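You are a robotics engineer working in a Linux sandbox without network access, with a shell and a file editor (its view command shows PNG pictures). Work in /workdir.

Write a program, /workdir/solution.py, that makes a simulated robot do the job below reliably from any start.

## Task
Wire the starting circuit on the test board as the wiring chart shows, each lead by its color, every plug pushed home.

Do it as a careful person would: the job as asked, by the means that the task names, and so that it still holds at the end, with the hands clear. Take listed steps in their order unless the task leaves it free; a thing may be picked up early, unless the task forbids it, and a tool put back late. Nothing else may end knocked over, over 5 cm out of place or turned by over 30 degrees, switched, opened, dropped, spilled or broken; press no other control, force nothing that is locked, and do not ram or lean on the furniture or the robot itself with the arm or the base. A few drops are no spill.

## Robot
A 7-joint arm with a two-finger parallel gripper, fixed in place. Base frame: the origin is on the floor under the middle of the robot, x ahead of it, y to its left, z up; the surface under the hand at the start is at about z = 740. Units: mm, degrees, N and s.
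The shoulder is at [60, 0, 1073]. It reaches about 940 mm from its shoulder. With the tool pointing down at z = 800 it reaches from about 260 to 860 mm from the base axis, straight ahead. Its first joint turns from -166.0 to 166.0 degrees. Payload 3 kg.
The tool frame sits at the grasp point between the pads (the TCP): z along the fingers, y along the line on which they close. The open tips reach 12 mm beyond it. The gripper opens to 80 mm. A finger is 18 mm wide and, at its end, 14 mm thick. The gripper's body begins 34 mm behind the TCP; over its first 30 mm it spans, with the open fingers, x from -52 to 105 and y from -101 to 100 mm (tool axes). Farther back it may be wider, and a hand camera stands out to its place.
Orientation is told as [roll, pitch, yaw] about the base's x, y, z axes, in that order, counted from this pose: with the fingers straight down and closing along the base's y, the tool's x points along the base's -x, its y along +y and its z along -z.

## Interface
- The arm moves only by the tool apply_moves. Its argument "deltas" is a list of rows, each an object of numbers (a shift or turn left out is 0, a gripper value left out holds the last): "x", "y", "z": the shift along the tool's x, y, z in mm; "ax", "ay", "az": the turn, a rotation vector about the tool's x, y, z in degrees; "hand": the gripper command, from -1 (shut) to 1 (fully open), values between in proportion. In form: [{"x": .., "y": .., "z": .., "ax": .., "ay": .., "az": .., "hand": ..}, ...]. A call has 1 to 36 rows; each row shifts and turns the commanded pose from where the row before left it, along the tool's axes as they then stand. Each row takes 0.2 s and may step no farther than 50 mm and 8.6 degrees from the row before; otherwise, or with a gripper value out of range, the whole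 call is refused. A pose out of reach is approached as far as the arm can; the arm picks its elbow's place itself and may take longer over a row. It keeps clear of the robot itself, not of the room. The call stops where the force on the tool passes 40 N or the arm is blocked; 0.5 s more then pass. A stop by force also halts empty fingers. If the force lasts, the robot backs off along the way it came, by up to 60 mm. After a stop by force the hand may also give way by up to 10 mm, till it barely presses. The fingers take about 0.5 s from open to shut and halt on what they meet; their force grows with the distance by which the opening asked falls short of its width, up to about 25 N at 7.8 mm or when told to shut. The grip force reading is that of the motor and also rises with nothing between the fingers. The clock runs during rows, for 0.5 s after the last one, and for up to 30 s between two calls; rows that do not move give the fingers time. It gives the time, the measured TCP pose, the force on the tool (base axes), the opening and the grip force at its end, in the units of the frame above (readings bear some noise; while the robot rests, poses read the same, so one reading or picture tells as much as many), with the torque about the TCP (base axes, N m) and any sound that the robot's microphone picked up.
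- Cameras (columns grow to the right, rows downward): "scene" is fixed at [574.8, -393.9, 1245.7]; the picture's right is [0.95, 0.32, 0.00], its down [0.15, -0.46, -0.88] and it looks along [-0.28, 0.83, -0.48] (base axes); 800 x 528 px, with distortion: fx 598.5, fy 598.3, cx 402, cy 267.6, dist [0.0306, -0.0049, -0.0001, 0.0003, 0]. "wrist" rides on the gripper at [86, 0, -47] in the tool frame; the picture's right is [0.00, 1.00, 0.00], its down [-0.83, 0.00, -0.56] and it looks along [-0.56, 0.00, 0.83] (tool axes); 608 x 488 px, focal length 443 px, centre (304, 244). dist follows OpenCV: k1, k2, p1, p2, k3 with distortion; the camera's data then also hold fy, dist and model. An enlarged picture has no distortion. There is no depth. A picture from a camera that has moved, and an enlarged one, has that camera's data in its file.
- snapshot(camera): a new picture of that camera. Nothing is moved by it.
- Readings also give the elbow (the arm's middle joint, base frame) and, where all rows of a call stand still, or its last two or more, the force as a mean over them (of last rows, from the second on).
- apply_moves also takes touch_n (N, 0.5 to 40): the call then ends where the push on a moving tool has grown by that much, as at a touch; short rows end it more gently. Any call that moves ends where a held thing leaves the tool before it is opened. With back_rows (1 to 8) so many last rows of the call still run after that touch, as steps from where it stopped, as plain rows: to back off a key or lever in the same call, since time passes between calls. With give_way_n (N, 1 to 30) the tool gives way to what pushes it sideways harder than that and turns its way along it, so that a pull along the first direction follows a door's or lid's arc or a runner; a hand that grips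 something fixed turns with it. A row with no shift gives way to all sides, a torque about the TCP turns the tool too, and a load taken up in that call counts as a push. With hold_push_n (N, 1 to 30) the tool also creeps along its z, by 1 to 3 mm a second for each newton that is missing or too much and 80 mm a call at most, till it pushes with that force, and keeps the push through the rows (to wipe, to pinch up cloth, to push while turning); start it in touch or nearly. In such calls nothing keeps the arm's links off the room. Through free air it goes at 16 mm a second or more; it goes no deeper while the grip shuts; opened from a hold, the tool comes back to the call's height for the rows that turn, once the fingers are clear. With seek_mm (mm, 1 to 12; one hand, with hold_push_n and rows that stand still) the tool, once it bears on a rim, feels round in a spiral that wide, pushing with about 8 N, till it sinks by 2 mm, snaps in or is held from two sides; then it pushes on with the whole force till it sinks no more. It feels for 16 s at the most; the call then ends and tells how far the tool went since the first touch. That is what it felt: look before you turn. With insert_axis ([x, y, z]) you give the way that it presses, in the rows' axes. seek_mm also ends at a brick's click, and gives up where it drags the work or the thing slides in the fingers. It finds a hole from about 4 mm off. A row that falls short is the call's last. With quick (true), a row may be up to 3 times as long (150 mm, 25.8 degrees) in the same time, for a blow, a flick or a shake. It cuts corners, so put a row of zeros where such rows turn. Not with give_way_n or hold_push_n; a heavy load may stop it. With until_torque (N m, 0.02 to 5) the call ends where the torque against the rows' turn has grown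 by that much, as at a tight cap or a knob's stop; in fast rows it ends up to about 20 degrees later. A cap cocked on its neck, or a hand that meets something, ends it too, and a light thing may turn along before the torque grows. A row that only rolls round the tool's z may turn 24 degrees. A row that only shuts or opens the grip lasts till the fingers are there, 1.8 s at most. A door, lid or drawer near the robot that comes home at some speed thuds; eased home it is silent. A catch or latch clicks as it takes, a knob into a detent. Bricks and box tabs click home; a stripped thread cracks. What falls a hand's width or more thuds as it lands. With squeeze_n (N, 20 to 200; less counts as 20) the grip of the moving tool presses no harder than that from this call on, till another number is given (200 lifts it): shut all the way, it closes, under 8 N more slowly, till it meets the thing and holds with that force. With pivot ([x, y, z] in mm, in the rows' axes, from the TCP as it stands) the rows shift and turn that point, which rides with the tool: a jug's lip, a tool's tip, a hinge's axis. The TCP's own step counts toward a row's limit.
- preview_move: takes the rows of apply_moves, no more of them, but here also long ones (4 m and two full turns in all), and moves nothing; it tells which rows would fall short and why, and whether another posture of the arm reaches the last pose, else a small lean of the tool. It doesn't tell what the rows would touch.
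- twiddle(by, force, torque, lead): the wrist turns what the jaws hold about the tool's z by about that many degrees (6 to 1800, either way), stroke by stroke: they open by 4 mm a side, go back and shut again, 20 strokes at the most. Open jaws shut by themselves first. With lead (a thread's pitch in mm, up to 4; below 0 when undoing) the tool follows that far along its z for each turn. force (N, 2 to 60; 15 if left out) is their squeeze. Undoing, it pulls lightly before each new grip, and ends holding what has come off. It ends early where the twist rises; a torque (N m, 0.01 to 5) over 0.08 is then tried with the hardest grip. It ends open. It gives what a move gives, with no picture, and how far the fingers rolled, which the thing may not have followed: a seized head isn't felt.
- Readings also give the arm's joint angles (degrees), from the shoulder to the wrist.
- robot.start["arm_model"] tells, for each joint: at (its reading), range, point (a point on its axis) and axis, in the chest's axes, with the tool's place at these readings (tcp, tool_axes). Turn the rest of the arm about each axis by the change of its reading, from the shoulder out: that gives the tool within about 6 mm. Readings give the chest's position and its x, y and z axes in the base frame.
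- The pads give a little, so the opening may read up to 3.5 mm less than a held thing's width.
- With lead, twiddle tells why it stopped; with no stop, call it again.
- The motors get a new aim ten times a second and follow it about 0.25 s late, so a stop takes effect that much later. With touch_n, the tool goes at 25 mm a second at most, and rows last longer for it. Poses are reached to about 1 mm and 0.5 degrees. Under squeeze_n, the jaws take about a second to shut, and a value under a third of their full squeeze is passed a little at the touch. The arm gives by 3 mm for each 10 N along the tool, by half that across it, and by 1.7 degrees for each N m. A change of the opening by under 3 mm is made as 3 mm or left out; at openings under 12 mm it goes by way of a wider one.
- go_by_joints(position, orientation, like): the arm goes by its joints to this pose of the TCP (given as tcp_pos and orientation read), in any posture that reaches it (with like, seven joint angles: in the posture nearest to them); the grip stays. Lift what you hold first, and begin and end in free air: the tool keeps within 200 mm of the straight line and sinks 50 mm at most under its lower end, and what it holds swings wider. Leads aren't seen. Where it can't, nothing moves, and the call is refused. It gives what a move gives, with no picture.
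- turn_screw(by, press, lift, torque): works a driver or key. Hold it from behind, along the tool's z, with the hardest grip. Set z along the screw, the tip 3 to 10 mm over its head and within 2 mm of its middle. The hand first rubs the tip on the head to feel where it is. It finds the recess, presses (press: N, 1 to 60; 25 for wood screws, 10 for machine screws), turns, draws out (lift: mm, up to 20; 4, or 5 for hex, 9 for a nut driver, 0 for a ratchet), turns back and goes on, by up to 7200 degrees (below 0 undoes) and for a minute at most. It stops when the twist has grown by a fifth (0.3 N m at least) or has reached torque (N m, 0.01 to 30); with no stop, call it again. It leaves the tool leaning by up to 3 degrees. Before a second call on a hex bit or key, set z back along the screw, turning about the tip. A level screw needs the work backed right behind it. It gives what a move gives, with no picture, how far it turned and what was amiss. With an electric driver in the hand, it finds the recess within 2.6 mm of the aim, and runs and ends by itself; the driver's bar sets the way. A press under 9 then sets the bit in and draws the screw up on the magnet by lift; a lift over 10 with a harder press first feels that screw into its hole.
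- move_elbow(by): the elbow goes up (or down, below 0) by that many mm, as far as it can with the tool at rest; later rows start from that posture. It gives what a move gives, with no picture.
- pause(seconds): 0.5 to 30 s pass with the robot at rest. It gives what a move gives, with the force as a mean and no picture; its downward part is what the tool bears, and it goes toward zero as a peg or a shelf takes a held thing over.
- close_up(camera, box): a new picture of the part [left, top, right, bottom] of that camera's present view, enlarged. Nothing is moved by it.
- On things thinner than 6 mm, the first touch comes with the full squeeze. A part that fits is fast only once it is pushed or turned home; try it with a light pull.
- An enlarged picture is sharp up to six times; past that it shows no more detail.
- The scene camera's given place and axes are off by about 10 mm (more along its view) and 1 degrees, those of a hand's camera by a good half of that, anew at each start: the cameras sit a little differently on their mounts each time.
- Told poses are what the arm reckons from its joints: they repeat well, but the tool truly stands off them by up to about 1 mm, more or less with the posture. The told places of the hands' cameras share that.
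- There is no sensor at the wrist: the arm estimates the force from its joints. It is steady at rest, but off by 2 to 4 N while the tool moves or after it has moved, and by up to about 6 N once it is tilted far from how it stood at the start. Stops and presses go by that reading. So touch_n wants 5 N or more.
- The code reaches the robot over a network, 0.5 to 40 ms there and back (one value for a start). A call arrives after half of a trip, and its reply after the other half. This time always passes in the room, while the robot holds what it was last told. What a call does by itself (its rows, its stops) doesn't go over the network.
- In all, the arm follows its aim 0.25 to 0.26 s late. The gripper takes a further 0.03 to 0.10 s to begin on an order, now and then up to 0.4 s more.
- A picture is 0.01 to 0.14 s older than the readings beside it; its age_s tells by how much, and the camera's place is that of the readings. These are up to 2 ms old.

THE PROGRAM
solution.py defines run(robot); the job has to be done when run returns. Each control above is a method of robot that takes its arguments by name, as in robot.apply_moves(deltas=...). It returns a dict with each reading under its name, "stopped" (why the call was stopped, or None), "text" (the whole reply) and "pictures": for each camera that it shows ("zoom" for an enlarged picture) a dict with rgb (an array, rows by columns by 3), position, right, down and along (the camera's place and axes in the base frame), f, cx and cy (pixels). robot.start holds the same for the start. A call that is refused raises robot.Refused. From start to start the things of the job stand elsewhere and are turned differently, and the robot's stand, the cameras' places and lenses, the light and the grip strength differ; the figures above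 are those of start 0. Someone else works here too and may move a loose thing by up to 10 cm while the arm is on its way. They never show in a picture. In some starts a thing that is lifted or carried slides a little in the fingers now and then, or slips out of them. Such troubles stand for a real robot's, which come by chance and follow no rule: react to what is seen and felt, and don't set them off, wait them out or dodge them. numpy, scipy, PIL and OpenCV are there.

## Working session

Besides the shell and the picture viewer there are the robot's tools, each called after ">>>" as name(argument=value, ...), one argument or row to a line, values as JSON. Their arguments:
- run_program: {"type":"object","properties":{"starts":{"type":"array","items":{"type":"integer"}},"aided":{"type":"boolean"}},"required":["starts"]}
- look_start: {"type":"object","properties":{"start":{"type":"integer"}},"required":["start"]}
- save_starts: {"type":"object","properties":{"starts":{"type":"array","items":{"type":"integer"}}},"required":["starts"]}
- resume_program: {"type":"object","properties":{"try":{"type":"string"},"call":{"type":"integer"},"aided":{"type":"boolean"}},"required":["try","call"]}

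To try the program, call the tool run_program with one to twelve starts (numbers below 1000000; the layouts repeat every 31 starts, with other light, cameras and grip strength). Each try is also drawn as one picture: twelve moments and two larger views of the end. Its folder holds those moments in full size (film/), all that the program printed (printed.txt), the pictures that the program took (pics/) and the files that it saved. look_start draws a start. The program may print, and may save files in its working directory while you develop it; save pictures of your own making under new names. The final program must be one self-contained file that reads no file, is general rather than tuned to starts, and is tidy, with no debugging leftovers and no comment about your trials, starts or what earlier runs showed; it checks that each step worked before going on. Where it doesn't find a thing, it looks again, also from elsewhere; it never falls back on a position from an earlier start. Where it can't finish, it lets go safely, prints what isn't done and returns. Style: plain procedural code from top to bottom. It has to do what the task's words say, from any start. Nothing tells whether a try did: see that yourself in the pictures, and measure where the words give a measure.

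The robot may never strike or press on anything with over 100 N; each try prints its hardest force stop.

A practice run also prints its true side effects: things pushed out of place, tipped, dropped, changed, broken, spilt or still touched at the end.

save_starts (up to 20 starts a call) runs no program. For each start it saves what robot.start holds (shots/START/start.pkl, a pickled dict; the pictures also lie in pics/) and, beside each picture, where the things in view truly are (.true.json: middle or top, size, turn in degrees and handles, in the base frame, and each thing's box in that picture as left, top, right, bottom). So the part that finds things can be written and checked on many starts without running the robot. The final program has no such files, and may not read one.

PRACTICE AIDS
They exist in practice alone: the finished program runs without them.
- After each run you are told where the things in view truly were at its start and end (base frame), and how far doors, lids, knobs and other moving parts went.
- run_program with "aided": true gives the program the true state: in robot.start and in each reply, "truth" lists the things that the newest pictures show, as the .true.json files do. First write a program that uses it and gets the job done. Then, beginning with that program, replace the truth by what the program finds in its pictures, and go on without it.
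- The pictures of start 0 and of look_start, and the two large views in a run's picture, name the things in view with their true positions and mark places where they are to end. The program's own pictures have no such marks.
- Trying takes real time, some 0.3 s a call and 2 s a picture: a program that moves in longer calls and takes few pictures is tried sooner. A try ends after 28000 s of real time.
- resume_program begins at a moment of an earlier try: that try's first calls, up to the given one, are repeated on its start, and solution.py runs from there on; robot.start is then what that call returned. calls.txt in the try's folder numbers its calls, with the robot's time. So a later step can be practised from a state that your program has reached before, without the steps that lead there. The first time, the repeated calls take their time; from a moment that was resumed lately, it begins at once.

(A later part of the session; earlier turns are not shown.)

```bash
cd /workdir && ls && wc -l src/*.py
```

```text
ba0.py
base.py
exp.py
kin0.py
kin1.py
last.py
lg.sh
off.py
ortho0.py
pics
runs
sc.py
shots
solution.py
src
start0
t_board.py
t_cal.py
t_col.py
t_fit.py
t_hold.py
t_lay.py
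t_order.py
t_plug.py
t_prev.py
tmp
tools.py
truth.py
   56 src/10_head.py
   23 src/15_dbg.py
   77 src/20_geom.py
   52 src/30_board.py
  242 src/40_arm.py
  116 src/45_calib.py
  148 src/50_plugs.py
   36 src/55_hold.py
  135 src/60_plan.py
  215 src/70_act.py
   30 src/90_run.py
 1130 total
```

```bash
cd /workdir && cat src/10_head.py src/15_dbg.py src/20_geom.py src/30_board.py src/40_arm.py
```

```text
"""Wires the starting circuit on the test board.

Each plug is taken from the bench with the hand leaning over its cable, turned
upright, and pushed into its socket until it snaps.  Units: mm, degrees, N.

Board frame: origin on the bench under the middle of the board, u along the
board (left to right on the chart), v toward the chart, z up.
The hand's attitude is a heading (where its camera side points) and a tilt
about the closing line (above 0: camera side raised).
"""
import cv2
import numpy as np
from scipy.optimize import least_squares, minimize
from scipy.spatial.transform import Rotation

# The circuit as the chart gives it: colour and the two sockets.
CHART = {
    "white": ("BRAKE IN", "KEY S"),
    "green": ("BLADE OUT", "SOLENOID COIL"),
    "yellow": ("BLADE IN", "BRAKE OUT"),
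    "red": ("KEY B", "BATTERY +"),
    "black": ("SOLENOID GND", "BATTERY -"),
}

# The board: socket mouths, and solid parts as (u0, u1, v0, v1, top).
SOCKETS = {
    "KEY B": (-133, -45, 43.5), "KEY S": (-91, -45, 43.5),
    "BLADE IN": (-21, -45, 43.5), "BLADE OUT": (21, -45, 43.5),
    "BRAKE IN": (91, -45, 43.5), "BRAKE OUT": (133, -45, 43.5),
    "BATTERY +": (-116, 45, 65.5), "BATTERY -": (-74, 45, 65.5),
    "SOLENOID COIL": (54, 45, 49.5), "SOLENOID GND": (96, 45, 49.5),
}
PLATE = (-170, 170, -90, 90, 12)
DARK_BLOCKS = [(-142, -47, 23, 70, 64), (36, 115, 25, 68, 48), (-37, 37, -64, -21, 42)]
GREY_BLOCKS = [(-149, -75, -64, -21, 42), (75, 149, -64, -21, 42)]
FITTINGS = [(115, 149, 28, 63, 47), (149, 162, 33, 58, 35), (-122, -102, -93, -64, 38),
            (-13, 13, -86, -64, 40), (103, 121, -85, -64, 36)]
BENCH_Z = 740.0

# The chart's face: its width, and (v, z) of its foot and top in its own frame.
CHART_WIDTH = 420.0
CHART_FACE = ((-96, 0), (55, 263))

BODY, PIN = 26.0, 14.0  # lengths of a plug's body and pin

LANE = 255.0  # how far from the first socket a lead's free plug is laid
HANG = 440.0  # height of the TCP over the bench at which a lead hangs clear
TETHER = 275.0  # how far a plug may go from the other one once that is seated

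LEAN = 49.0  # tilt at which a plug is taken for plugging in
GRIP_BACK, GRIP_RISE = 6.0, 9.5  # the TCP then lies so far behind the body's middle and above it
CRUISE = 220.0  # height of the TCP over the bench at which the empty hand travels

UP = np.array([0.0, 0.0, 1.0])
TOOL_DOWN = np.diag([-1.0, 1.0, -1.0])

import gzip, pickle, time  # DBG
DBG = {"n": 0, "log": open("log.txt", "w")}  # DBG
def dbg(*a):  # DBG
    print(*[np.round(x, 2).tolist() if isinstance(x, (np.ndarray, float, np.floating)) else x for x in a], file=DBG["log"], flush=True)  # DBG
def dbg_move(job, rows, options):  # DBG
    r = job["reading"]; p, h, t = tool_state(job)  # DBG
    dbg("   mv t=%.1f n=%d" % (r["t"], len(rows)), np.round(to_board(job["board"], p) if "board" in job else p, 1), "sw %.0f tilt %.0f" % (swing_of(p, h, t), t), "F", r["force"], "w", r["grip_width"], np.round(r["joint angles"]).astype(int).tolist(), r.get("heard", ""), (r["stopped"] or "")[:90])  # DBG
def dbg_picture(job, picture):  # DBG
    DBG["n"] += 1  # DBG
    truth = None  # DBG
    gzip.open("v%03d.pkl" % DBG["n"], "wb", 1).write(pickle.dumps(dict(pic={k: v for k, v in picture.items() if k != "rgb"}, reading={k: v for k, v in job["reading"].items() if k != "pictures"}, job={k: v for k, v in job.items() if k in ("board", "mount", "chart", "seated", "loose", "grasp", "arm", "map", "top")})))  # DBG
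    cv2.imwrite("v%03d.png" % DBG["n"], picture["rgb"][..., ::-1])  # DBG
    dbg("   pic", DBG["n"])  # DBG
def dbg_scene(job, label):  # DBG
    if "scene" not in DBG:  # DBG
        view = make_view(job["robot"].start["pictures"]["scene"])  # DBG
        px = project(view, from_board(job["board"], [(u, v, z) for u in (-400, 400) for v in (-150, 100) for z in (0, 300)]))  # DBG
        DBG["scene"] = [int(max(0, px[:, 0].min())), int(max(0, px[:, 1].min())), int(min(799, px[:, 0].max())), int(min(527, px[:, 1].max()))]  # DBG
    DBG["s"] = DBG.get("s", 0) + 1  # DBG
    im = job["robot"].close_up(camera="scene", box=DBG["scene"])["pictures"]["zoom"]["rgb"][..., ::-1].copy()  # DBG
    cv2.putText(im, "%d %s" % (DBG["s"], label), (8, 28), 0, 0.9, (255, 255, 0), 2)  # DBG
    cv2.imwrite("s%03d.jpg" % DBG["s"], im)  # DBG
    dbg("   scene", DBG["s"], label)  # DBG

# ---------------------------------------------------------------- geometry

def toward(angle):
    return np.array([np.cos(np.radians(angle)), np.sin(np.radians(angle)), 0.0])


def bearing(vector):
    return np.degrees(np.arctan2(vector[1], vector[0]))


def wrap(angle, middle=0.0):
    return (angle - middle + 180.0) % 360.0 - 180.0 + middle


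def spin(angle):
    return np.column_stack([toward(angle), toward(angle + 90), UP])


def turned(rotation_vector):
    return cv2.Rodrigues(np.radians(np.asarray(rotation_vector, float)))[0]


def attitude(heading, tilt):
    sin, cos = np.sin(np.radians(tilt)), np.cos(np.radians(tilt))
    x, z = cos * toward(heading) + sin * UP, sin * toward(heading) - cos * UP
    return np.column_stack([x, np.cross(z, x), z])


def from_board(board, points):
    """board is (x, y, z, yaw) of the board frame."""
    return np.asarray(points, float) @ spin(board[3]).T + board[:3]


def to_board(board, points):
    return (np.asarray(points, float) - board[:3]) @ spin(board[3])


def camera_of(picture, mount=np.zeros(6)):
    """Place and axes of a picture's camera, corrected by a shift and a turn of its mount."""
    axes = np.column_stack([picture["right"], picture["down"], picture["along"]])
    return np.asarray(picture["position"]) + axes @ mount[:3], axes @ turned(mount[3:])


def project(view, points):
    """Pixel indices (column, row) of base-frame points; far off the picture if behind it."""
    local = (np.asarray(points, float) - view["eye"]) @ view["axes"]
    x, y = (local[..., k] / np.maximum(local[..., 2], 1.0) for k in (0, 1))
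    if "dist" in view:
        k1, k2, p1, p2, k3 = view["dist"]
        rr = np.minimum(x * x + y * y, 2.0)
        gain = 1 + rr * (k1 + rr * (k2 + rr * k3))
        x, y = (x * gain + 2 * p1 * x * y + p2 * (rr + 2 * x * x),
                y * gain + 2 * p2 * x * y + p1 * (rr + 2 * y * y))
    return np.stack([view["f"] * x + view["cx"], view.get("fy", view["f"]) * y + view["cy"]], -1) - 0.5


def make_view(picture, mount=np.zeros(6)):
    eye, axes = camera_of(picture, mount)
    return dict(picture, eye=eye, axes=axes)


def sample(image, pixels, outside=0.0):
    pixels = np.clip(pixels, -1e4, 1e4).astype(np.float32)
    return cv2.remap(image, pixels, None, cv2.INTER_LINEAR, borderValue=(outside,) * 4)


def level_grid(middle, half, cell):
    """Square grid of level points; columns run along x and rows along y."""
    steps = np.arange(-round(half / cell), round(half / cell) + 1) * cell
    x, y = np.meshgrid(steps, steps)
    return np.stack([x, y, np.zeros_like(x)], -1) + middle


def ramp(value, zero, one):
    return np.clip((value - zero) / (one - zero), 0.0, 1.0)


# ---------------------------------------------------------------- finding the board

def log_colours(view):
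    return np.log(view["rgb"].astype(np.float32) + 8.0)


def box_points(box, inset, pitch):
    u, v = np.meshgrid(np.arange(box[0] + inset, box[1] - inset + 1, pitch),
                       np.arange(box[2] + inset, box[3] - inset + 1, pitch))
    return np.column_stack([u.ravel(), v.ravel(), np.full(u.size, box[4])]).astype(float)


def inside(box, points, margin=0.0):
    return ((points[..., 0] > box[0] - margin) & (points[..., 0] < box[1] + margin)
            & (points[..., 1] > box[2] - margin) & (points[..., 1] < box[3] + margin))


def search_board(view):
    """Best match of the board's pattern of dark blocks, pale plate and wood: (score, board)."""
    logs = cv2.GaussianBlur(log_colours(view), (0, 0), 1.0)
    warmth, light = logs[..., 0] - logs[..., 2], logs.mean(2)
    wooden = warmth > np.percentile(warmth, 55)
    grey = ramp(warmth - np.median(warmth[wooden]), -0.25, -0.45)
    light = light - np.median(light[wooden])
    plate = box_points(PLATE, 6, 8)
    for box in DARK_BLOCKS + GREY_BLOCKS + FITTINGS:
        plate = plate[~inside(box, plate, 10)]
    rim = box_points((-195, 195, -115, 115, 6), 0, 10)
    groups = [(box_points(box, 5, 6), grey * ramp(light, -0.1, -0.35), 0.12) for box in DARK_BLOCKS]
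    groups += [(box_points(box, 5, 6), grey * ramp(light, 0.45, 0.25), 0.08) for box in GREY_BLOCKS]
    groups += [(plate, grey * ramp(light, -0.05, 0.15), 0.26), (rim[~inside(PLATE, rim, 8)], 1 - grey, 0.22)]
    cell, reach = 5.0, 48
    grid = level_grid(BENCH_Z * UP, 1000, cell)
    maps = [sample(image.astype(np.float32), project(view, grid + points[0, 2] * UP)) for points, image, _ in groups]
    facing, distance = bearing(np.moveaxis(grid, 2, 0)) - 90, np.hypot(grid[..., 0], grid[..., 1])
    best = (0.0, None)
    for yaw in range(-180, 180, 3):
        allowed = (np.abs(wrap(facing - yaw)) < 60) & (distance > 300) & (distance < 800) & (maps[0] + maps[-1] + maps[-2] > 0)
        if not allowed.any():
            continue
        total = 0.0
        for (points, _, weight), image in zip(groups, maps):
            kernel = np.zeros((2 * reach + 1, 2 * reach + 1), np.float32)
            cells = np.rint(points @ spin(yaw).T / cell).astype(int) + reach
            np.add.at(kernel, (cells[:, 1], cells[:, 0]), weight / len(points))
            total = total + cv2.filter2D(image, -1, kernel, borderType=cv2.BORDER_CONSTANT)
        top = np.unravel_index(np.argmax(total * allowed), total.shape)
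        if total[top] > best[0]:
            best = (float(total[top]), np.append(grid[top], yaw))
    return best


# ---------------------------------------------------------------- the arm and its clearance

def arm_frames(arm, joints):
    """TCP, tool axes, and a point and the direction of each joint's axis."""
    turn, shift, points, axes = np.eye(3), np.array(arm["chest"], float), [], []
    for point, axis, angle in zip(arm["point"], arm["axis"], joints - arm["at"]):
        points.append(turn @ point + shift)
        axes.append(turn @ axis)
        turn = turn @ turned(axis * angle)
        shift = points[-1] - turn @ point
    return turn @ arm["tcp"] + shift, turn @ arm["tool_axes"].T, np.array(points), np.array(axes)


def swing_of(position, heading, tilt):
    """Heading counted from the way back to the robot, in the turn that the last joint allows."""
    return wrap(heading - bearing(position) - 180.0, 45.0 - 0.7 * max(tilt, 0.0))


def posture(arm, position, heading, tilt):
    """Joint angles for a pose, elbow up, and how far they stay from limits and a straight wrist."""
    low, high = arm["range"].T
    joints = np.array([bearing(position), 10, 0, 130, 0, 55, -swing_of(position, heading, tilt)])
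    for share in np.minimum(np.arange(1, 17) / 8, 1.0):
        tcp, axes, points, directions = arm_frames(arm, joints)
        miss = np.append((position - tcp) / 300, cv2.Rodrigues(attitude(heading, tilt * share) @ axes.T)[0])
        jacobian = np.vstack([np.cross(directions, tcp - points).T / 300, directions.T])
        inverse = jacobian.T @ np.linalg.inv(jacobian @ jacobian.T + 1e-3 * np.eye(6))
        relax = -0.1 * ((2 * joints - low - high) / (high - low)) ** 5
        step = inverse @ miss + (np.eye(7) - inverse @ jacobian) @ relax
        joints = np.clip(joints + np.degrees(step) * min(1.0, 0.5 / np.abs(step).max()), low, high)
    if np.linalg.norm(arm_frames(arm, joints)[0] - position) > 3:
        return joints, -1.0
    return joints, min((joints - low).min(), (high - joints).min(), joints[3] - 25)


def prism(outline, y0, y1, pitch=7.0):
    """Points on a solid of the hand: an outline in the tool's x-z plane, drawn along y."""
    outline = np.array(outline, float)
    edge = np.vstack([np.linspace(a, b, int(np.linalg.norm(b - a) / pitch) + 1, endpoint=False)
                      for a, b in zip(outline, np.roll(outline, -1, 0))])
    return np.array([(x, y, z) for y in np.linspace(y0, y1, int((y1 - y0) / pitch) + 2) for x, z in edge])


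HAND = np.vstack([
    prism([(-20, -34), (20, -34), (30, -100), (-30, -100)], -102, 102),
    prism([(-52, -46), (-30, -46), (-30, -86), (-52, -86)], -18, 18),
    prism([(96, -50), (115, -75), (92, -90), (74, -65)], -15, 15),
    prism([(80, -72), (88, -84), (30, -108), (28, -94)], -7, 7),
    prism([(-36, -100), (36, -100), (36, -168), (-36, -168)], -94, 105, 12),
    prism([(-48, -108), (48, -108), (50, -285), (-50, -285)], -45, 45, 14)])


def finger_points(opening):
    inner = opening / 2
    finger = np.vstack([prism([(-9, 12), (9, 12), (9, -8), (-9, -8)], inner, inner + 14, 4),
                        prism([(-10, -22), (10, -22), (10, -34), (-10, -34)], inner + 13, inner + 27, 5)])
    return np.vstack([finger, finger * [1, -1, 1]])


def board_solid(board, box):
    """A box of the board frame as a solid: (middle, axes, half sizes)."""
    middle = from_board(board, [(box[0] + box[1]) / 2, (box[2] + box[3]) / 2, box[4] / 2])
    return middle, spin(board[3]), np.array([box[1] - box[0], box[3] - box[2], box[4]]) / 2


def chart_solid(chart):
    foot, top = np.array(CHART_FACE, float)
    slope = np.append(0.0, top - foot) / np.linalg.norm(top - foot)
    axes = spin(chart[3]) @ np.column_stack([[1, 0, 0], np.cross(slope, [1, 0, 0]), slope])
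    middle = from_board(chart, np.append(0.0, (foot + top) / 2)) + 10 * axes[:, 1]
    return middle, axes, np.array([CHART_WIDTH / 2 + 8, 18, np.linalg.norm(top - foot) / 2 + 8])


def distance_to(solids, points):
    """Distance of each point from the nearest solid, below 0 inside one."""
    nearest = np.full(len(points), np.inf)
    for middle, axes, half in solids:
        over = np.abs((points - middle) @ axes) - half
        nearest = np.minimum(nearest, np.linalg.norm(np.maximum(over, 0), axis=1) + np.minimum(over.max(1), 0))
    return nearest


def fixed_solids(job):
    boxes = [PLATE] + DARK_BLOCKS + GREY_BLOCKS + FITTINGS
    for u, v, z in (SOCKETS[name] for name in job["seated"]):
        boxes.append((u - 7, u + 7, v - 7, v + 7, z + 26))
        boxes.append((u - 3, u + 3, v - 3, v + 3, z + 38))
    return [board_solid(job["board"], box) for box in boxes] + [chart_solid(job["chart"])]


def room_at(job, solids, position, heading, tilt, opening):
    """Clearance of the fingers, clearance of the hand and arm, and the joints' margin at a pose."""
    axes = attitude(heading, tilt)
    joints, margin = posture(job["arm"], position, heading, tilt)
    points = arm_frames(job["arm"], joints)[2]
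    forearm = np.linspace(points[4], points[3], 8)
    links = min(distance_to(solids, forearm).min(), forearm[:, 2].min() - job["board"][2]) - 80
    hand = distance_to(solids, HAND @ axes.T + position).min()
    return distance_to(solids, finger_points(opening) @ axes.T + position).min(), min(hand, links), margin


# ---------------------------------------------------------------- moving

def tool_pose(job):
    reading = job["reading"]
    return (np.array(reading["tcp_pos"], float),
            Rotation.from_euler("xyz", reading["orientation"], degrees=True).as_matrix() @ TOOL_DOWN)


def tool_state(job):
    """The present position, heading and tilt."""
    position, axes = tool_pose(job)
    return position, bearing(axes[:, 1]) + 90, np.degrees(np.arctan2(axes[2, 0], -axes[2, 2]))


def rows_through(position, axes, poses):
    rows = []
    for next_position, next_axes in poses:
        shift = axes.T @ (next_position - position)
        turn = Rotation.from_matrix(axes.T @ next_axes).as_rotvec(degrees=True)
        rows.append(dict(zip(("x", "y", "z", "ax", "ay", "az"), map(float, [*shift, *turn]))))
        position, axes = next_position, next_axes
    return rows


def path_through(state, goals, step):
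    """States, a row apart, from state through the goals; the heading keeps within the last joint's turn."""
    path = []
    for goal in goals:
        start = np.array([*state[0], swing_of(*state), state[2]])
        change = np.array([*goal[0], swing_of(*goal), goal[2]]) - start
        sweep = abs(change[3] + wrap(bearing(goal[0]) - bearing(state[0])))
        count = int(max(np.linalg.norm(change[:3]) / step, np.hypot(sweep, change[4]) / 6.5)) + 1
        for point in start + np.outer(np.arange(1, count + 1) / count, change):
            path.append((point[:3], point[3] + bearing(point) + 180, point[4]))
        state = goal
    return path


def send(job, rows, **options):
    """Runs rows and notes what was heard; True if all of them ran."""
    for first in range(0, len(rows), 36):
        job["reading"] = job["robot"].apply_moves(deltas=rows[first:first + 36], **options)
        job["heard"] += " " + str(job["reading"].get("heard", ""))
        dbg_move(job, rows[first:first + 36], options)  # DBG
        if job["reading"]["stopped"]:
            return False
    return True


def rows_to(job, goals, step=35.0):
    path = path_through(tool_state(job), goals, step)
    return rows_through(*tool_pose(job), [(p, attitude(heading, tilt)) for p, heading, tilt in path])


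def move(job, *goals, step=35.0, opening=None, **options):
    """Moves through goals, each (position, heading, tilt); True on arrival."""
    rows = rows_to(job, goals, step)
    if opening is not None:
        rows[0]["hand"] = opening / 40.0 - 1.0
    return send(job, rows, **options) and np.linalg.norm(tool_pose(job)[0] - goals[-1][0]) < 8


def shift(job, vector, step=35.0, **options):
    """Shifts the commanded pose, whatever load the tool bears."""
    count = int(np.linalg.norm(vector) / step) + 1
    row = dict(zip("xyz", map(float, tool_pose(job)[1].T @ vector / count)))
    return send(job, [row] * count, **options)


def set_grip(job, opening):
    send(job, [{"hand": opening / 40.0 - 1.0}])
    return job["reading"]["grip_width"]


def in_reach(job, goals):
    rows = rows_to(job, goals, 45.0)
    return "would fall short" not in job["robot"].preview_move(deltas=rows[:36])


def travel(job, goal, opening=None):
    """Takes the empty hand to goal: up, across above the leads and the chart, and down."""
    position, heading, tilt = tool_state(job)
    near = np.linalg.norm((goal[0] - position)[:2]) < 25 and abs(wrap(goal[1] - heading)) < 15 and abs(goal[2] - tilt) < 15
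    if near:
        return move(job, goal, opening=opening)
    height = BENCH_Z + (CRUISE if "chart" in job else 340)
    while True:
        start = (np.append(position[:2], max(position[2], height)), heading, tilt)
        end = (np.append(goal[0][:2], max(goal[0][2], height)), *goal[1:])
        if height >= BENCH_Z + 340 or all(
                distance_to([chart_solid(job["chart"])], HAND @ attitude(h, t).T + p).min() > 25
                for p, h, t in path_through(start, [end], 35.0)):
            break
        height += 40
    if not move(job, start):
        return False
    if not move(job, end, opening=opening) and not reset_posture(job, end):
        return False
    return move(job, goal)


def reset_posture(job, goal):
    """Goes by the joints to the elbow-up posture of a pose high over the bench."""
    position = np.append(goal[0][:2], max(goal[0][2], BENCH_Z + 380))
    shift(job, UP * max(0.0, BENCH_Z + 380 - tool_pose(job)[0][2]))
    angles = Rotation.from_matrix(attitude(*goal[1:]) @ TOOL_DOWN).as_euler("xyz", degrees=True)
    try:
        job["reading"] = job["robot"].go_by_joints(position=position.tolist(), orientation=angles.tolist(),
                                                   like=posture(job["arm"], position, *goal[1:])[0].tolist())
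    except job["robot"].Refused:
        return False
    return not job["reading"]["stopped"] and move(job, goal)


def photograph(job, box=None):
    """A view of the wrist camera, enlarged if a box is given."""
    job["reading"] = job["robot"].pause(seconds=0.5)
    if box is None:
        picture = job["robot"].snapshot(camera="wrist")["pictures"]["wrist"]
    else:
        picture = job["robot"].close_up(camera="wrist", box=[int(edge) for edge in box])["pictures"]["zoom"]
    dbg_picture(job, picture)  # DBG
    return make_view(dict(picture, tool=tool_pose(job), opening=job["reading"]["grip_width"]), job["mount"])


def viewpoint(job, target, distance, swing=0.0, tilt=34.0):
    """The goal at which the wrist camera looks at target from that distance."""
    heading = bearing(target) + 180 + swing
    return target - attitude(heading, tilt) @ (job["eye"] + distance * job["gaze"]), heading, tilt


def look_down(job, target, distance):
    """A view of target from above and from the robot's side of the bench, or None."""
    swing = wrap(job["board"][3] + 90 - bearing(target))
    for tilt in (30, 15, 0, -15):
        goal = viewpoint(job, target, distance, swing, tilt)
        if posture(job["arm"], *goal)[1] > 15 and travel(job, goal, opening=80):
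            return photograph(job)
    return None
```

```bash
cd /workdir && cat src/45_calib.py src/50_plugs.py src/55_hold.py
```

```text
# ---------------------------------------------------------------- measuring the board

def ring_response(view, middle, half, cell):
    """How well a socket's ring, brass or glaring white, fits at each point of a level grid round middle."""
    patch = sample(log_colours(view), project(view, level_grid(middle, half + 9, cell)), np.nan)
    if np.isnan(patch).any():
        return np.zeros((2 * round(half / cell) + 1,) * 2, np.float32)
    radius = np.linalg.norm(level_grid(np.zeros(3), 9, cell), axis=2)
    ring, rest = (radius > 4.0) & (radius < 6.25), (radius < 3.6) | (radius > 6.6) & (radius < 8.0)
    kernel = (ring / ring.sum() - rest / rest.sum()).astype(np.float32)
    responses = [cv2.matchTemplate(ramp(tone - np.percentile(tone, 30), 0.05, full).astype(np.float32), kernel, cv2.TM_CCORR)
                 for tone, full in ((patch[..., 0] - patch[..., 2], 0.6), (patch.mean(2), 0.8))]
    return responses[0] if responses[0].max() > 0.4 else responses[1]


def find_ring(view, middle, half):
    """The pixel of the ring's middle, if one shows within half of where it is expected."""
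    cell = 0.25
    response = ring_response(view, middle, half, cell)
    if response.max() < 0.4 or response.max() > response[1:-1, 1:-1].max():
        return None
    weight = np.maximum(response - 0.9 * response.max(), 0)
    return project(view, np.tensordot(weight, level_grid(middle, half, cell), 2) / weight.sum())


def sight_rings(job, view, half):
    """Sightings (view, socket, pixel) of the rings, all of them shifted alike by up to half."""
    view = make_view(view, job["mount"])
    places = {name: from_board(job["board"], place) for name, place in SOCKETS.items()}
    votes = sum(cv2.GaussianBlur(cv2.dilate(np.maximum(ring_response(view, place, half, 0.5), 0) ** 2, np.ones((7, 7))), (0, 0), 2)
                for place in places.values())
    offset = level_grid(np.zeros(3), half, 0.5).reshape(-1, 3)[votes.argmax()]
    seen = [(view, name, find_ring(view, place + offset, 4)) for name, place in places.items()]
    return [sighting for sighting in seen if sighting[2] is not None]


def fit_board(job, height, doubt):
    """Fits the board's pose and the wrist camera's mount to the sightings; the bench is at height, give or take doubt."""
    def misses(values):
        rows = [(project(make_view(view, values[4:]), from_board(values[:4], SOCKETS[name])) - pixel)
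                * np.linalg.norm(view["eye"] - job["board"][:3]) / view["f"] / 0.4 for view, name, pixel in job["sightings"]]
        return np.concatenate(rows + [values[4:7] / 6, values[7:] / 0.8, [(values[2] - height) / doubt]])

    fit = least_squares(misses, np.append(job["board"], job["mount"]), loss="soft_l1", x_scale=[1, 1, 1, .3, 1, 1, 1, .2, .2, .2])
    job["board"], job["mount"] = fit.x[:4], fit.x[4:]
    return 0.4 * np.percentile(np.abs(fit.fun[:-7]), 80)


def locate_board(job):
    """Finds the board roughly, in the scene camera or else by sweeping the bench with the wrist camera."""
    robot = job["robot"]
    score, board = search_board(make_view(robot.snapshot(camera="scene")["pictures"]["scene"]))
    first = bearing(tool_pose(job)[0])
    targets = [board[:3]] if score > 0.55 else []
    targets += [520 * toward(first + turn) + BENCH_Z * UP for turn in (0, 35, -35, 70, -70)]
    for target in targets:
        goal = viewpoint(job, target, 470)
        if not (reset_posture(job, goal) or travel(job, goal)):
            continue
        score, board = search_board(photograph(job))
        dbg("board", score, board)  # DBG
        if score > 0.6:
            job["board"] = board
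            if measure_board(job):
                return True
    return False


def measure_board(job):
    """Sights the sockets from several sides, which fixes both the board and the camera's mount."""
    views, job["sightings"] = [], []
    for u, distance, swing, tilt in ((0, 360, 0, 30), (-50, 290, -80, 20), (50, 290, 30, 50), (60, 250, 90, -10),
                                     (0, 300, 170, 0), (-70, 250, 110, -15), (0, 240, -10, 10)):
        if travel(job, viewpoint(job, from_board(job["board"], [u, 0, 45]), distance, swing, tilt)):
            views.append(photograph(job))
            job["sightings"] += sight_rings(job, views[-1], 20)
            if len(job["sightings"]) < 4:
                return False
            error = fit_board(job, BENCH_Z, 3)
            dbg("rings", len(job["sightings"]), error, job["board"], job["mount"])  # DBG
    job["sightings"] = [sighting for view in views for sighting in sight_rings(job, view, 2)]
    return len(job["sightings"]) >= 25 and fit_board(job, BENCH_Z, 10) < 1.0


def locate_chart(job):
    """Finds the chart, which stands behind the board and which the hand has to keep off."""
    across, up = (g.ravel() for g in np.meshgrid(np.linspace(-1, 1, 15), np.linspace(0, 1, 9)))
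    rim = (np.abs(across) == 1) | (up == 0) | (up == 1)
    foot, top = np.array(CHART_FACE, float)

    def face(grow):
        share = up[rim] + (2 * up[rim] - 1) * grow / np.linalg.norm(top - foot)
        return np.column_stack([across[rim] * (CHART_WIDTH / 2 + grow), foot + np.outer(share, top - foot)])

    for u in (30, -60, 120):
        if not travel(job, viewpoint(job, from_board(job["board"], [u, 270, 90]), 560, 0, 2)):
            continue
        view = photograph(job)
        logs = log_colours(view)
        warmth = logs[..., 0] - logs[..., 2]
        paper = ramp(warmth - np.percentile(warmth, 75), -0.25, -0.45) * ramp(logs.mean(2) - np.median(logs), -0.3, 0.0)
        paper = cv2.GaussianBlur(paper.astype(np.float32), (0, 0), 2.0)
        feet = from_board(job["board"], [(a, b, 0) for a in range(-200, 201, 8) for b in range(200, 421, 6)])
        fits = []
        for yaw in job["board"][3] + np.arange(-30, 31, 2):
            inner, outer = (sample(paper, project(view, feet[:, None] + face(grow) @ spin(yaw).T), np.nan) for grow in (-6, 6))
            scores = np.nan_to_num(inner - outer).mean(1)
            fits.append((scores.max(), np.append(feet[scores.argmax()], yaw)))
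        score, chart = max(fits, key=lambda fit: fit[0])
        dbg("chart", score, chart)  # DBG
        if score > 0.3:
            job["chart"] = chart
            return True
    return False


# ---------------------------------------------------------------- seeing the plugs

MAP_CELL = 3.0
MAP = level_grid(np.zeros(3), 720, MAP_CELL)[100:-100]
STATIONS = [(-330, -60, 0), (330, -60, 0), (0, -120, 0), (-330, 140, 0), (330, 140, 0), (0, 100, 0), (-540, -60, 0), (540, -60, 0)]


def colour_maps(view):
    """For each lead colour and for bare wood, how much each pixel looks like it."""
    logs = log_colours(view)
    tones = np.stack([logs.mean(2), logs[..., 0] - logs[..., 1], logs[..., 1] - logs[..., 2]], -1)
    warmth = tones[..., 1] + tones[..., 2]
    wood = np.median(tones[np.abs(warmth - np.percentile(warmth, 80)) < 0.12], axis=0)
    light, rg, gb = (tones - wood).transpose(2, 0, 1)
    maps = {"red": ramp(rg - gb, 0.25, 0.6), "green": ramp(-rg, 0.28, 0.5),
            "yellow": ramp(gb - rg + 0.4 * np.minimum(light, 0.1), 0.17, 0.42) * ramp(rg, -0.45, -0.25)}
    neutral = ramp(-gb - rg, 0.2, 0.42) * (1 - maps["green"]) * (1 - maps["red"])
    maps["black"], maps["white"] = neutral * ramp(light, 0.05, -0.15), neutral * ramp(light, 0.05, 0.25)
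    maps["wood"] = 1 - np.maximum.reduce([neutral, maps["red"], maps["green"], maps["yellow"]])
    return {name: image.astype(np.float32) for name, image in maps.items()}


def plug_pattern():
    """Points (along, across) on and round a plug's outline, and weights that add up to 1 on a plug."""
    along, across = (g.ravel() for g in np.meshgrid(np.arange(-30, 19.1, 1.5), np.arange(-10.5, 10.6, 1.5)))
    half = np.interp(along, [-23, -13.1, -13], [2.2, 4, 6])
    depth = np.minimum(half - np.abs(across), BODY / 2 - along)
    weights = np.clip(depth / 2.5, -1, 1) * (depth > -4.6) * ((along < BODY / 2) | (np.abs(across) > 2.5))
    weights = np.where(weights > 0, weights / weights[weights > 0].sum(), weights / -weights[weights < 0].sum())
    return along[weights != 0], across[weights != 0], weights[weights != 0]


PATTERN = plug_pattern()


def axis_of(plug):
    """A plug is (x, y, z, heading, rise): the middle of its body and the way its pin points."""
    heading, rise = np.radians(plug[..., 3]), np.radians(plug[..., 4])
    return np.stack([np.cos(heading) * np.cos(rise), np.sin(heading) * np.cos(rise), np.sin(rise)], -1)


def plug_scores(view, image, plugs):
    along, across, weights = PATTERN
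    axes = axis_of(plugs)
    sides = np.cross(axes, plugs[:, :3] - view["eye"])
    sides /= np.linalg.norm(sides, axis=1, keepdims=True)
    points = plugs[:, None, :3] + along[:, None] * axes[:, None] + across[:, None] * sides[:, None]
    return sample(image, project(view, points)) @ weights


def climb(scores, start, steps, rounds=30):
    """Pattern search for the top of a function that scores many points at once."""
    moves = np.stack(np.meshgrid(*[[0, -step, step] if step else [0] for step in steps]), -1).reshape(-1, len(steps))
    best, size = np.array(start, float), 1.0
    for _ in range(rounds):
        values = scores(best + size * moves)
        best = best + size * moves[values.argmax()]
        size *= 0.5 if values.argmax() == 0 else 1.0
        if size < 0.05:
            break
    return float(values.max()), best


def bench_maps(job, view):
    """The colour maps, and under "open" the pixels hidden neither by the board, the chart nor the fingers."""
    shown = np.ones(view["rgb"].shape[:2], np.float32)
    corners = np.array([(x, y, z) for x in (-1, 1) for y in (-1, 1) for z in (-1, 1)])
    solids = [board_solid(job["board"], box) for box in [PLATE] + DARK_BLOCKS + GREY_BLOCKS + FITTINGS]
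    clouds = [middle + (corners * (half + 1)) @ axes.T for middle, axes, half in solids + [chart_solid(job["chart"])]]
    position, axes = view["tool"]
    clouds += np.split(finger_points(view["opening"]) @ axes.T + position, 2)
    for cloud in clouds:
        cloud = cloud[(cloud - view["eye"]) @ view["axes"][:, 2] > 20]
        if len(cloud) > 2:
            cv2.fillConvexPoly(shown, cv2.convexHull(np.rint(project(view, cloud)).astype(np.int32)), 0.0)
    return dict(colour_maps(view), open=shown)


def round_plug(plug, along, across):
    """Level grid of points at the plug's height, by their distances along and across it."""
    along, across = np.meshgrid(along, across)
    return plug[:3] + along[..., None] * toward(plug[3]) + across[..., None] * toward(plug[3] + 90)


def find_plugs(job, view, maps, colour, middle, half):
    """The plugs of a colour, two at most, that lie on the bench within half of middle."""
    grid = level_grid(np.append(middle[:2], job["board"][2] + 7), half, 1.5)
    solid = cv2.GaussianBlur(sample(maps[colour], project(view, grid)), (0, 0), 2.6) * sample(maps["open"], project(view, grid))
    solid *= cv2.blur(sample(maps["wood"], project(view, grid)), (25, 25)) > 0.2
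    peaks = (solid > 0.62) & (solid == cv2.dilate(solid, np.ones((9, 9))))
    turns = np.array([[*(slide * toward(heading)), heading, 0] for heading in range(0, 360, 12) for slide in (-6, -3, 0, 3, 6)])
    fits, kept = [], []
    for point in grid[peaks][np.argsort(-solid[peaks])[:60]]:
        starts = np.append(point, [0, 0]) + turns
        start = starts[plug_scores(view, maps[colour], starts).argmax()]
        fits.append(climb(lambda plugs: plug_scores(view, maps[colour], plugs), start, [1.5, 1.5, 0, 5, 0]))
    for score, plug in sorted(fits, key=lambda fit: -fit[0]):
        body, flanks = (project(view, round_plug(plug, np.arange(-20, 21, 2), across)) for across in ([0], [-12, 12]))
        if (score > 0.7 and sample(maps["open"], body).mean() > 0.75 and sample(maps["wood"], flanks).mean() > 0.3
                and all(np.linalg.norm(plug[:3] - other[:3]) > 11 for other in kept)):
            kept.append(plug)
            dbg("   plug", colour, score, to_board(job["board"], plug[:3]), wrap(plug[3] - job["board"][3]))  # DBG
    return kept[:2]


def in_the_way(view, maps, colour, plug):
    """The area of other leads on the plug and where the fingers go down beside it, in square mm."""
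    points = round_plug(plug, np.arange(-22, 30), np.arange(-27, 28))
    along, across = np.meshgrid(np.arange(-22, 30), np.abs(np.arange(-27, 28)))
    others = np.maximum.reduce([maps[name] for name in CHART if name != colour and {name, colour} != {"black", "white"}])
    own, others = (sample(image * maps["open"], project(view, points)) > 0.6 for image in (maps[colour], others))
    beside = (across > 10) & (along < 12)
    return int(((own | others) & beside).sum() + (others & (across > 4) & (across <= 10)).sum())


def chart_bench(job, view, maps):
    """Enters what a view shows into the map of the bench and into the lists of loose plugs."""
    pixels = project(view, from_board(job["board"], MAP))
    shown = sample(maps["open"], pixels) > 0.99
    for name in job["map"]:
        job["map"][name] = np.where(shown, sample(maps[name], pixels) > 0.5, job["map"][name])
    job["top"] |= job["map"]["wood"]
    middle = view["eye"] + view["axes"][:, 2] * (job["board"][2] - view["eye"][2]) / view["axes"][2, 2]
    found = {colour: find_plugs(job, view, maps, colour, middle, 360) for colour in CHART}
    for colour, plugs in found.items():
        unseen = [old for old in job["loose"][colour] if all(np.linalg.norm(old[:3] - new[:3]) > 11 for new in plugs)
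                  and sample(maps["open"], project(view, round_plug(old, [-25, 0, 25], [-12, 12]))).min() < 0.5]
        job["loose"][colour] = (plugs + unseen)[:2]
    return found


def survey(job, colour, count):
    """Looks over the bench until it has seen count plugs of the colour; gives each with what is in its way."""
    hint = np.mean([plug[:3] for plug in job["loose"][colour]] or [job["board"][:3]], axis=0)
    stations = from_board(job["board"], STATIONS)
    seen = []
    for index in np.argsort(np.linalg.norm(stations - hint, axis=1) + 300 * (np.arange(len(stations)) >= 2)):
        view = look_down(job, stations[index], 450)
        if view is None:
            continue
        maps = bench_maps(job, view)
        seen += [(plug, in_the_way(view, maps, colour, plug)) for plug in chart_bench(job, view, maps)[colour]
                 if all(np.linalg.norm(plug[:3] - other[:3]) > 11 for other, _ in seen)]
        if len(seen) >= count:
            break
    return seen


NOMINAL_HOLD = np.array([GRIP_BACK + BODY / 2, 0, -GRIP_RISE])


def hold_frame(hold):
    """A hold tells where the root of the pin is from the TCP: along the plug, across it and toward the camera.

    Gives the root and those three directions in the tool's axes.
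    """
    return attitude(0, LEAN).T @ hold[:3], attitude(0, LEAN).T


def held_outline():
    """Points on the outline of a held plug, counted from the root of its pin, and their outward directions."""
    rows = [(t, 2, 0, 0, 1) for t in np.arange(1.5, 7, 0.5)]
    rows += [(PIN - 2 + 2 * np.cos(a), 2 * np.sin(a), 0, np.cos(a), np.sin(a)) for a in np.radians(np.arange(5, 96, 10))]
    rows += [(0, y, 2, 1, 0) for y in np.arange(0.2, 4.1, 0.3)]
    rows += [(t, 6, 4.2, 0, 1) for t in np.arange(-6, -2, 0.4)]
    rows = np.vstack([rows, np.array(rows) * [1, -1, 1, 1, -1]])
    return rows[:, :3], np.column_stack([rows[:, 3:], np.zeros(len(rows))])


def fit_hold(view):
    """How the plug sits in the fingers: (how sharply its outline shows there, hold)."""
    image = cv2.GaussianBlur(log_colours(view), (0, 0), 0.002 * view["f"])
    position, axes = view["tool"]
    points, normals = held_outline()

    def scores(holds):
        inner, outer = (sample(image, project(view, (points + gap * normals + holds[:, None]) @ attitude(0, LEAN) @ axes.T + position))
                        for gap in (-0.35, 0.35))
        return np.sqrt(np.minimum(np.linalg.norm(inner - outer, axis=2), 0.6)).mean(1)

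    holds = NOMINAL_HOLD + [(along, across, 0) for along in np.arange(-9, 10, 0.3) for across in np.arange(-2, 2.1, 0.3)]
    return climb(scores, holds[scores(holds).argmax()], [0.15, 0.15, 0])
```

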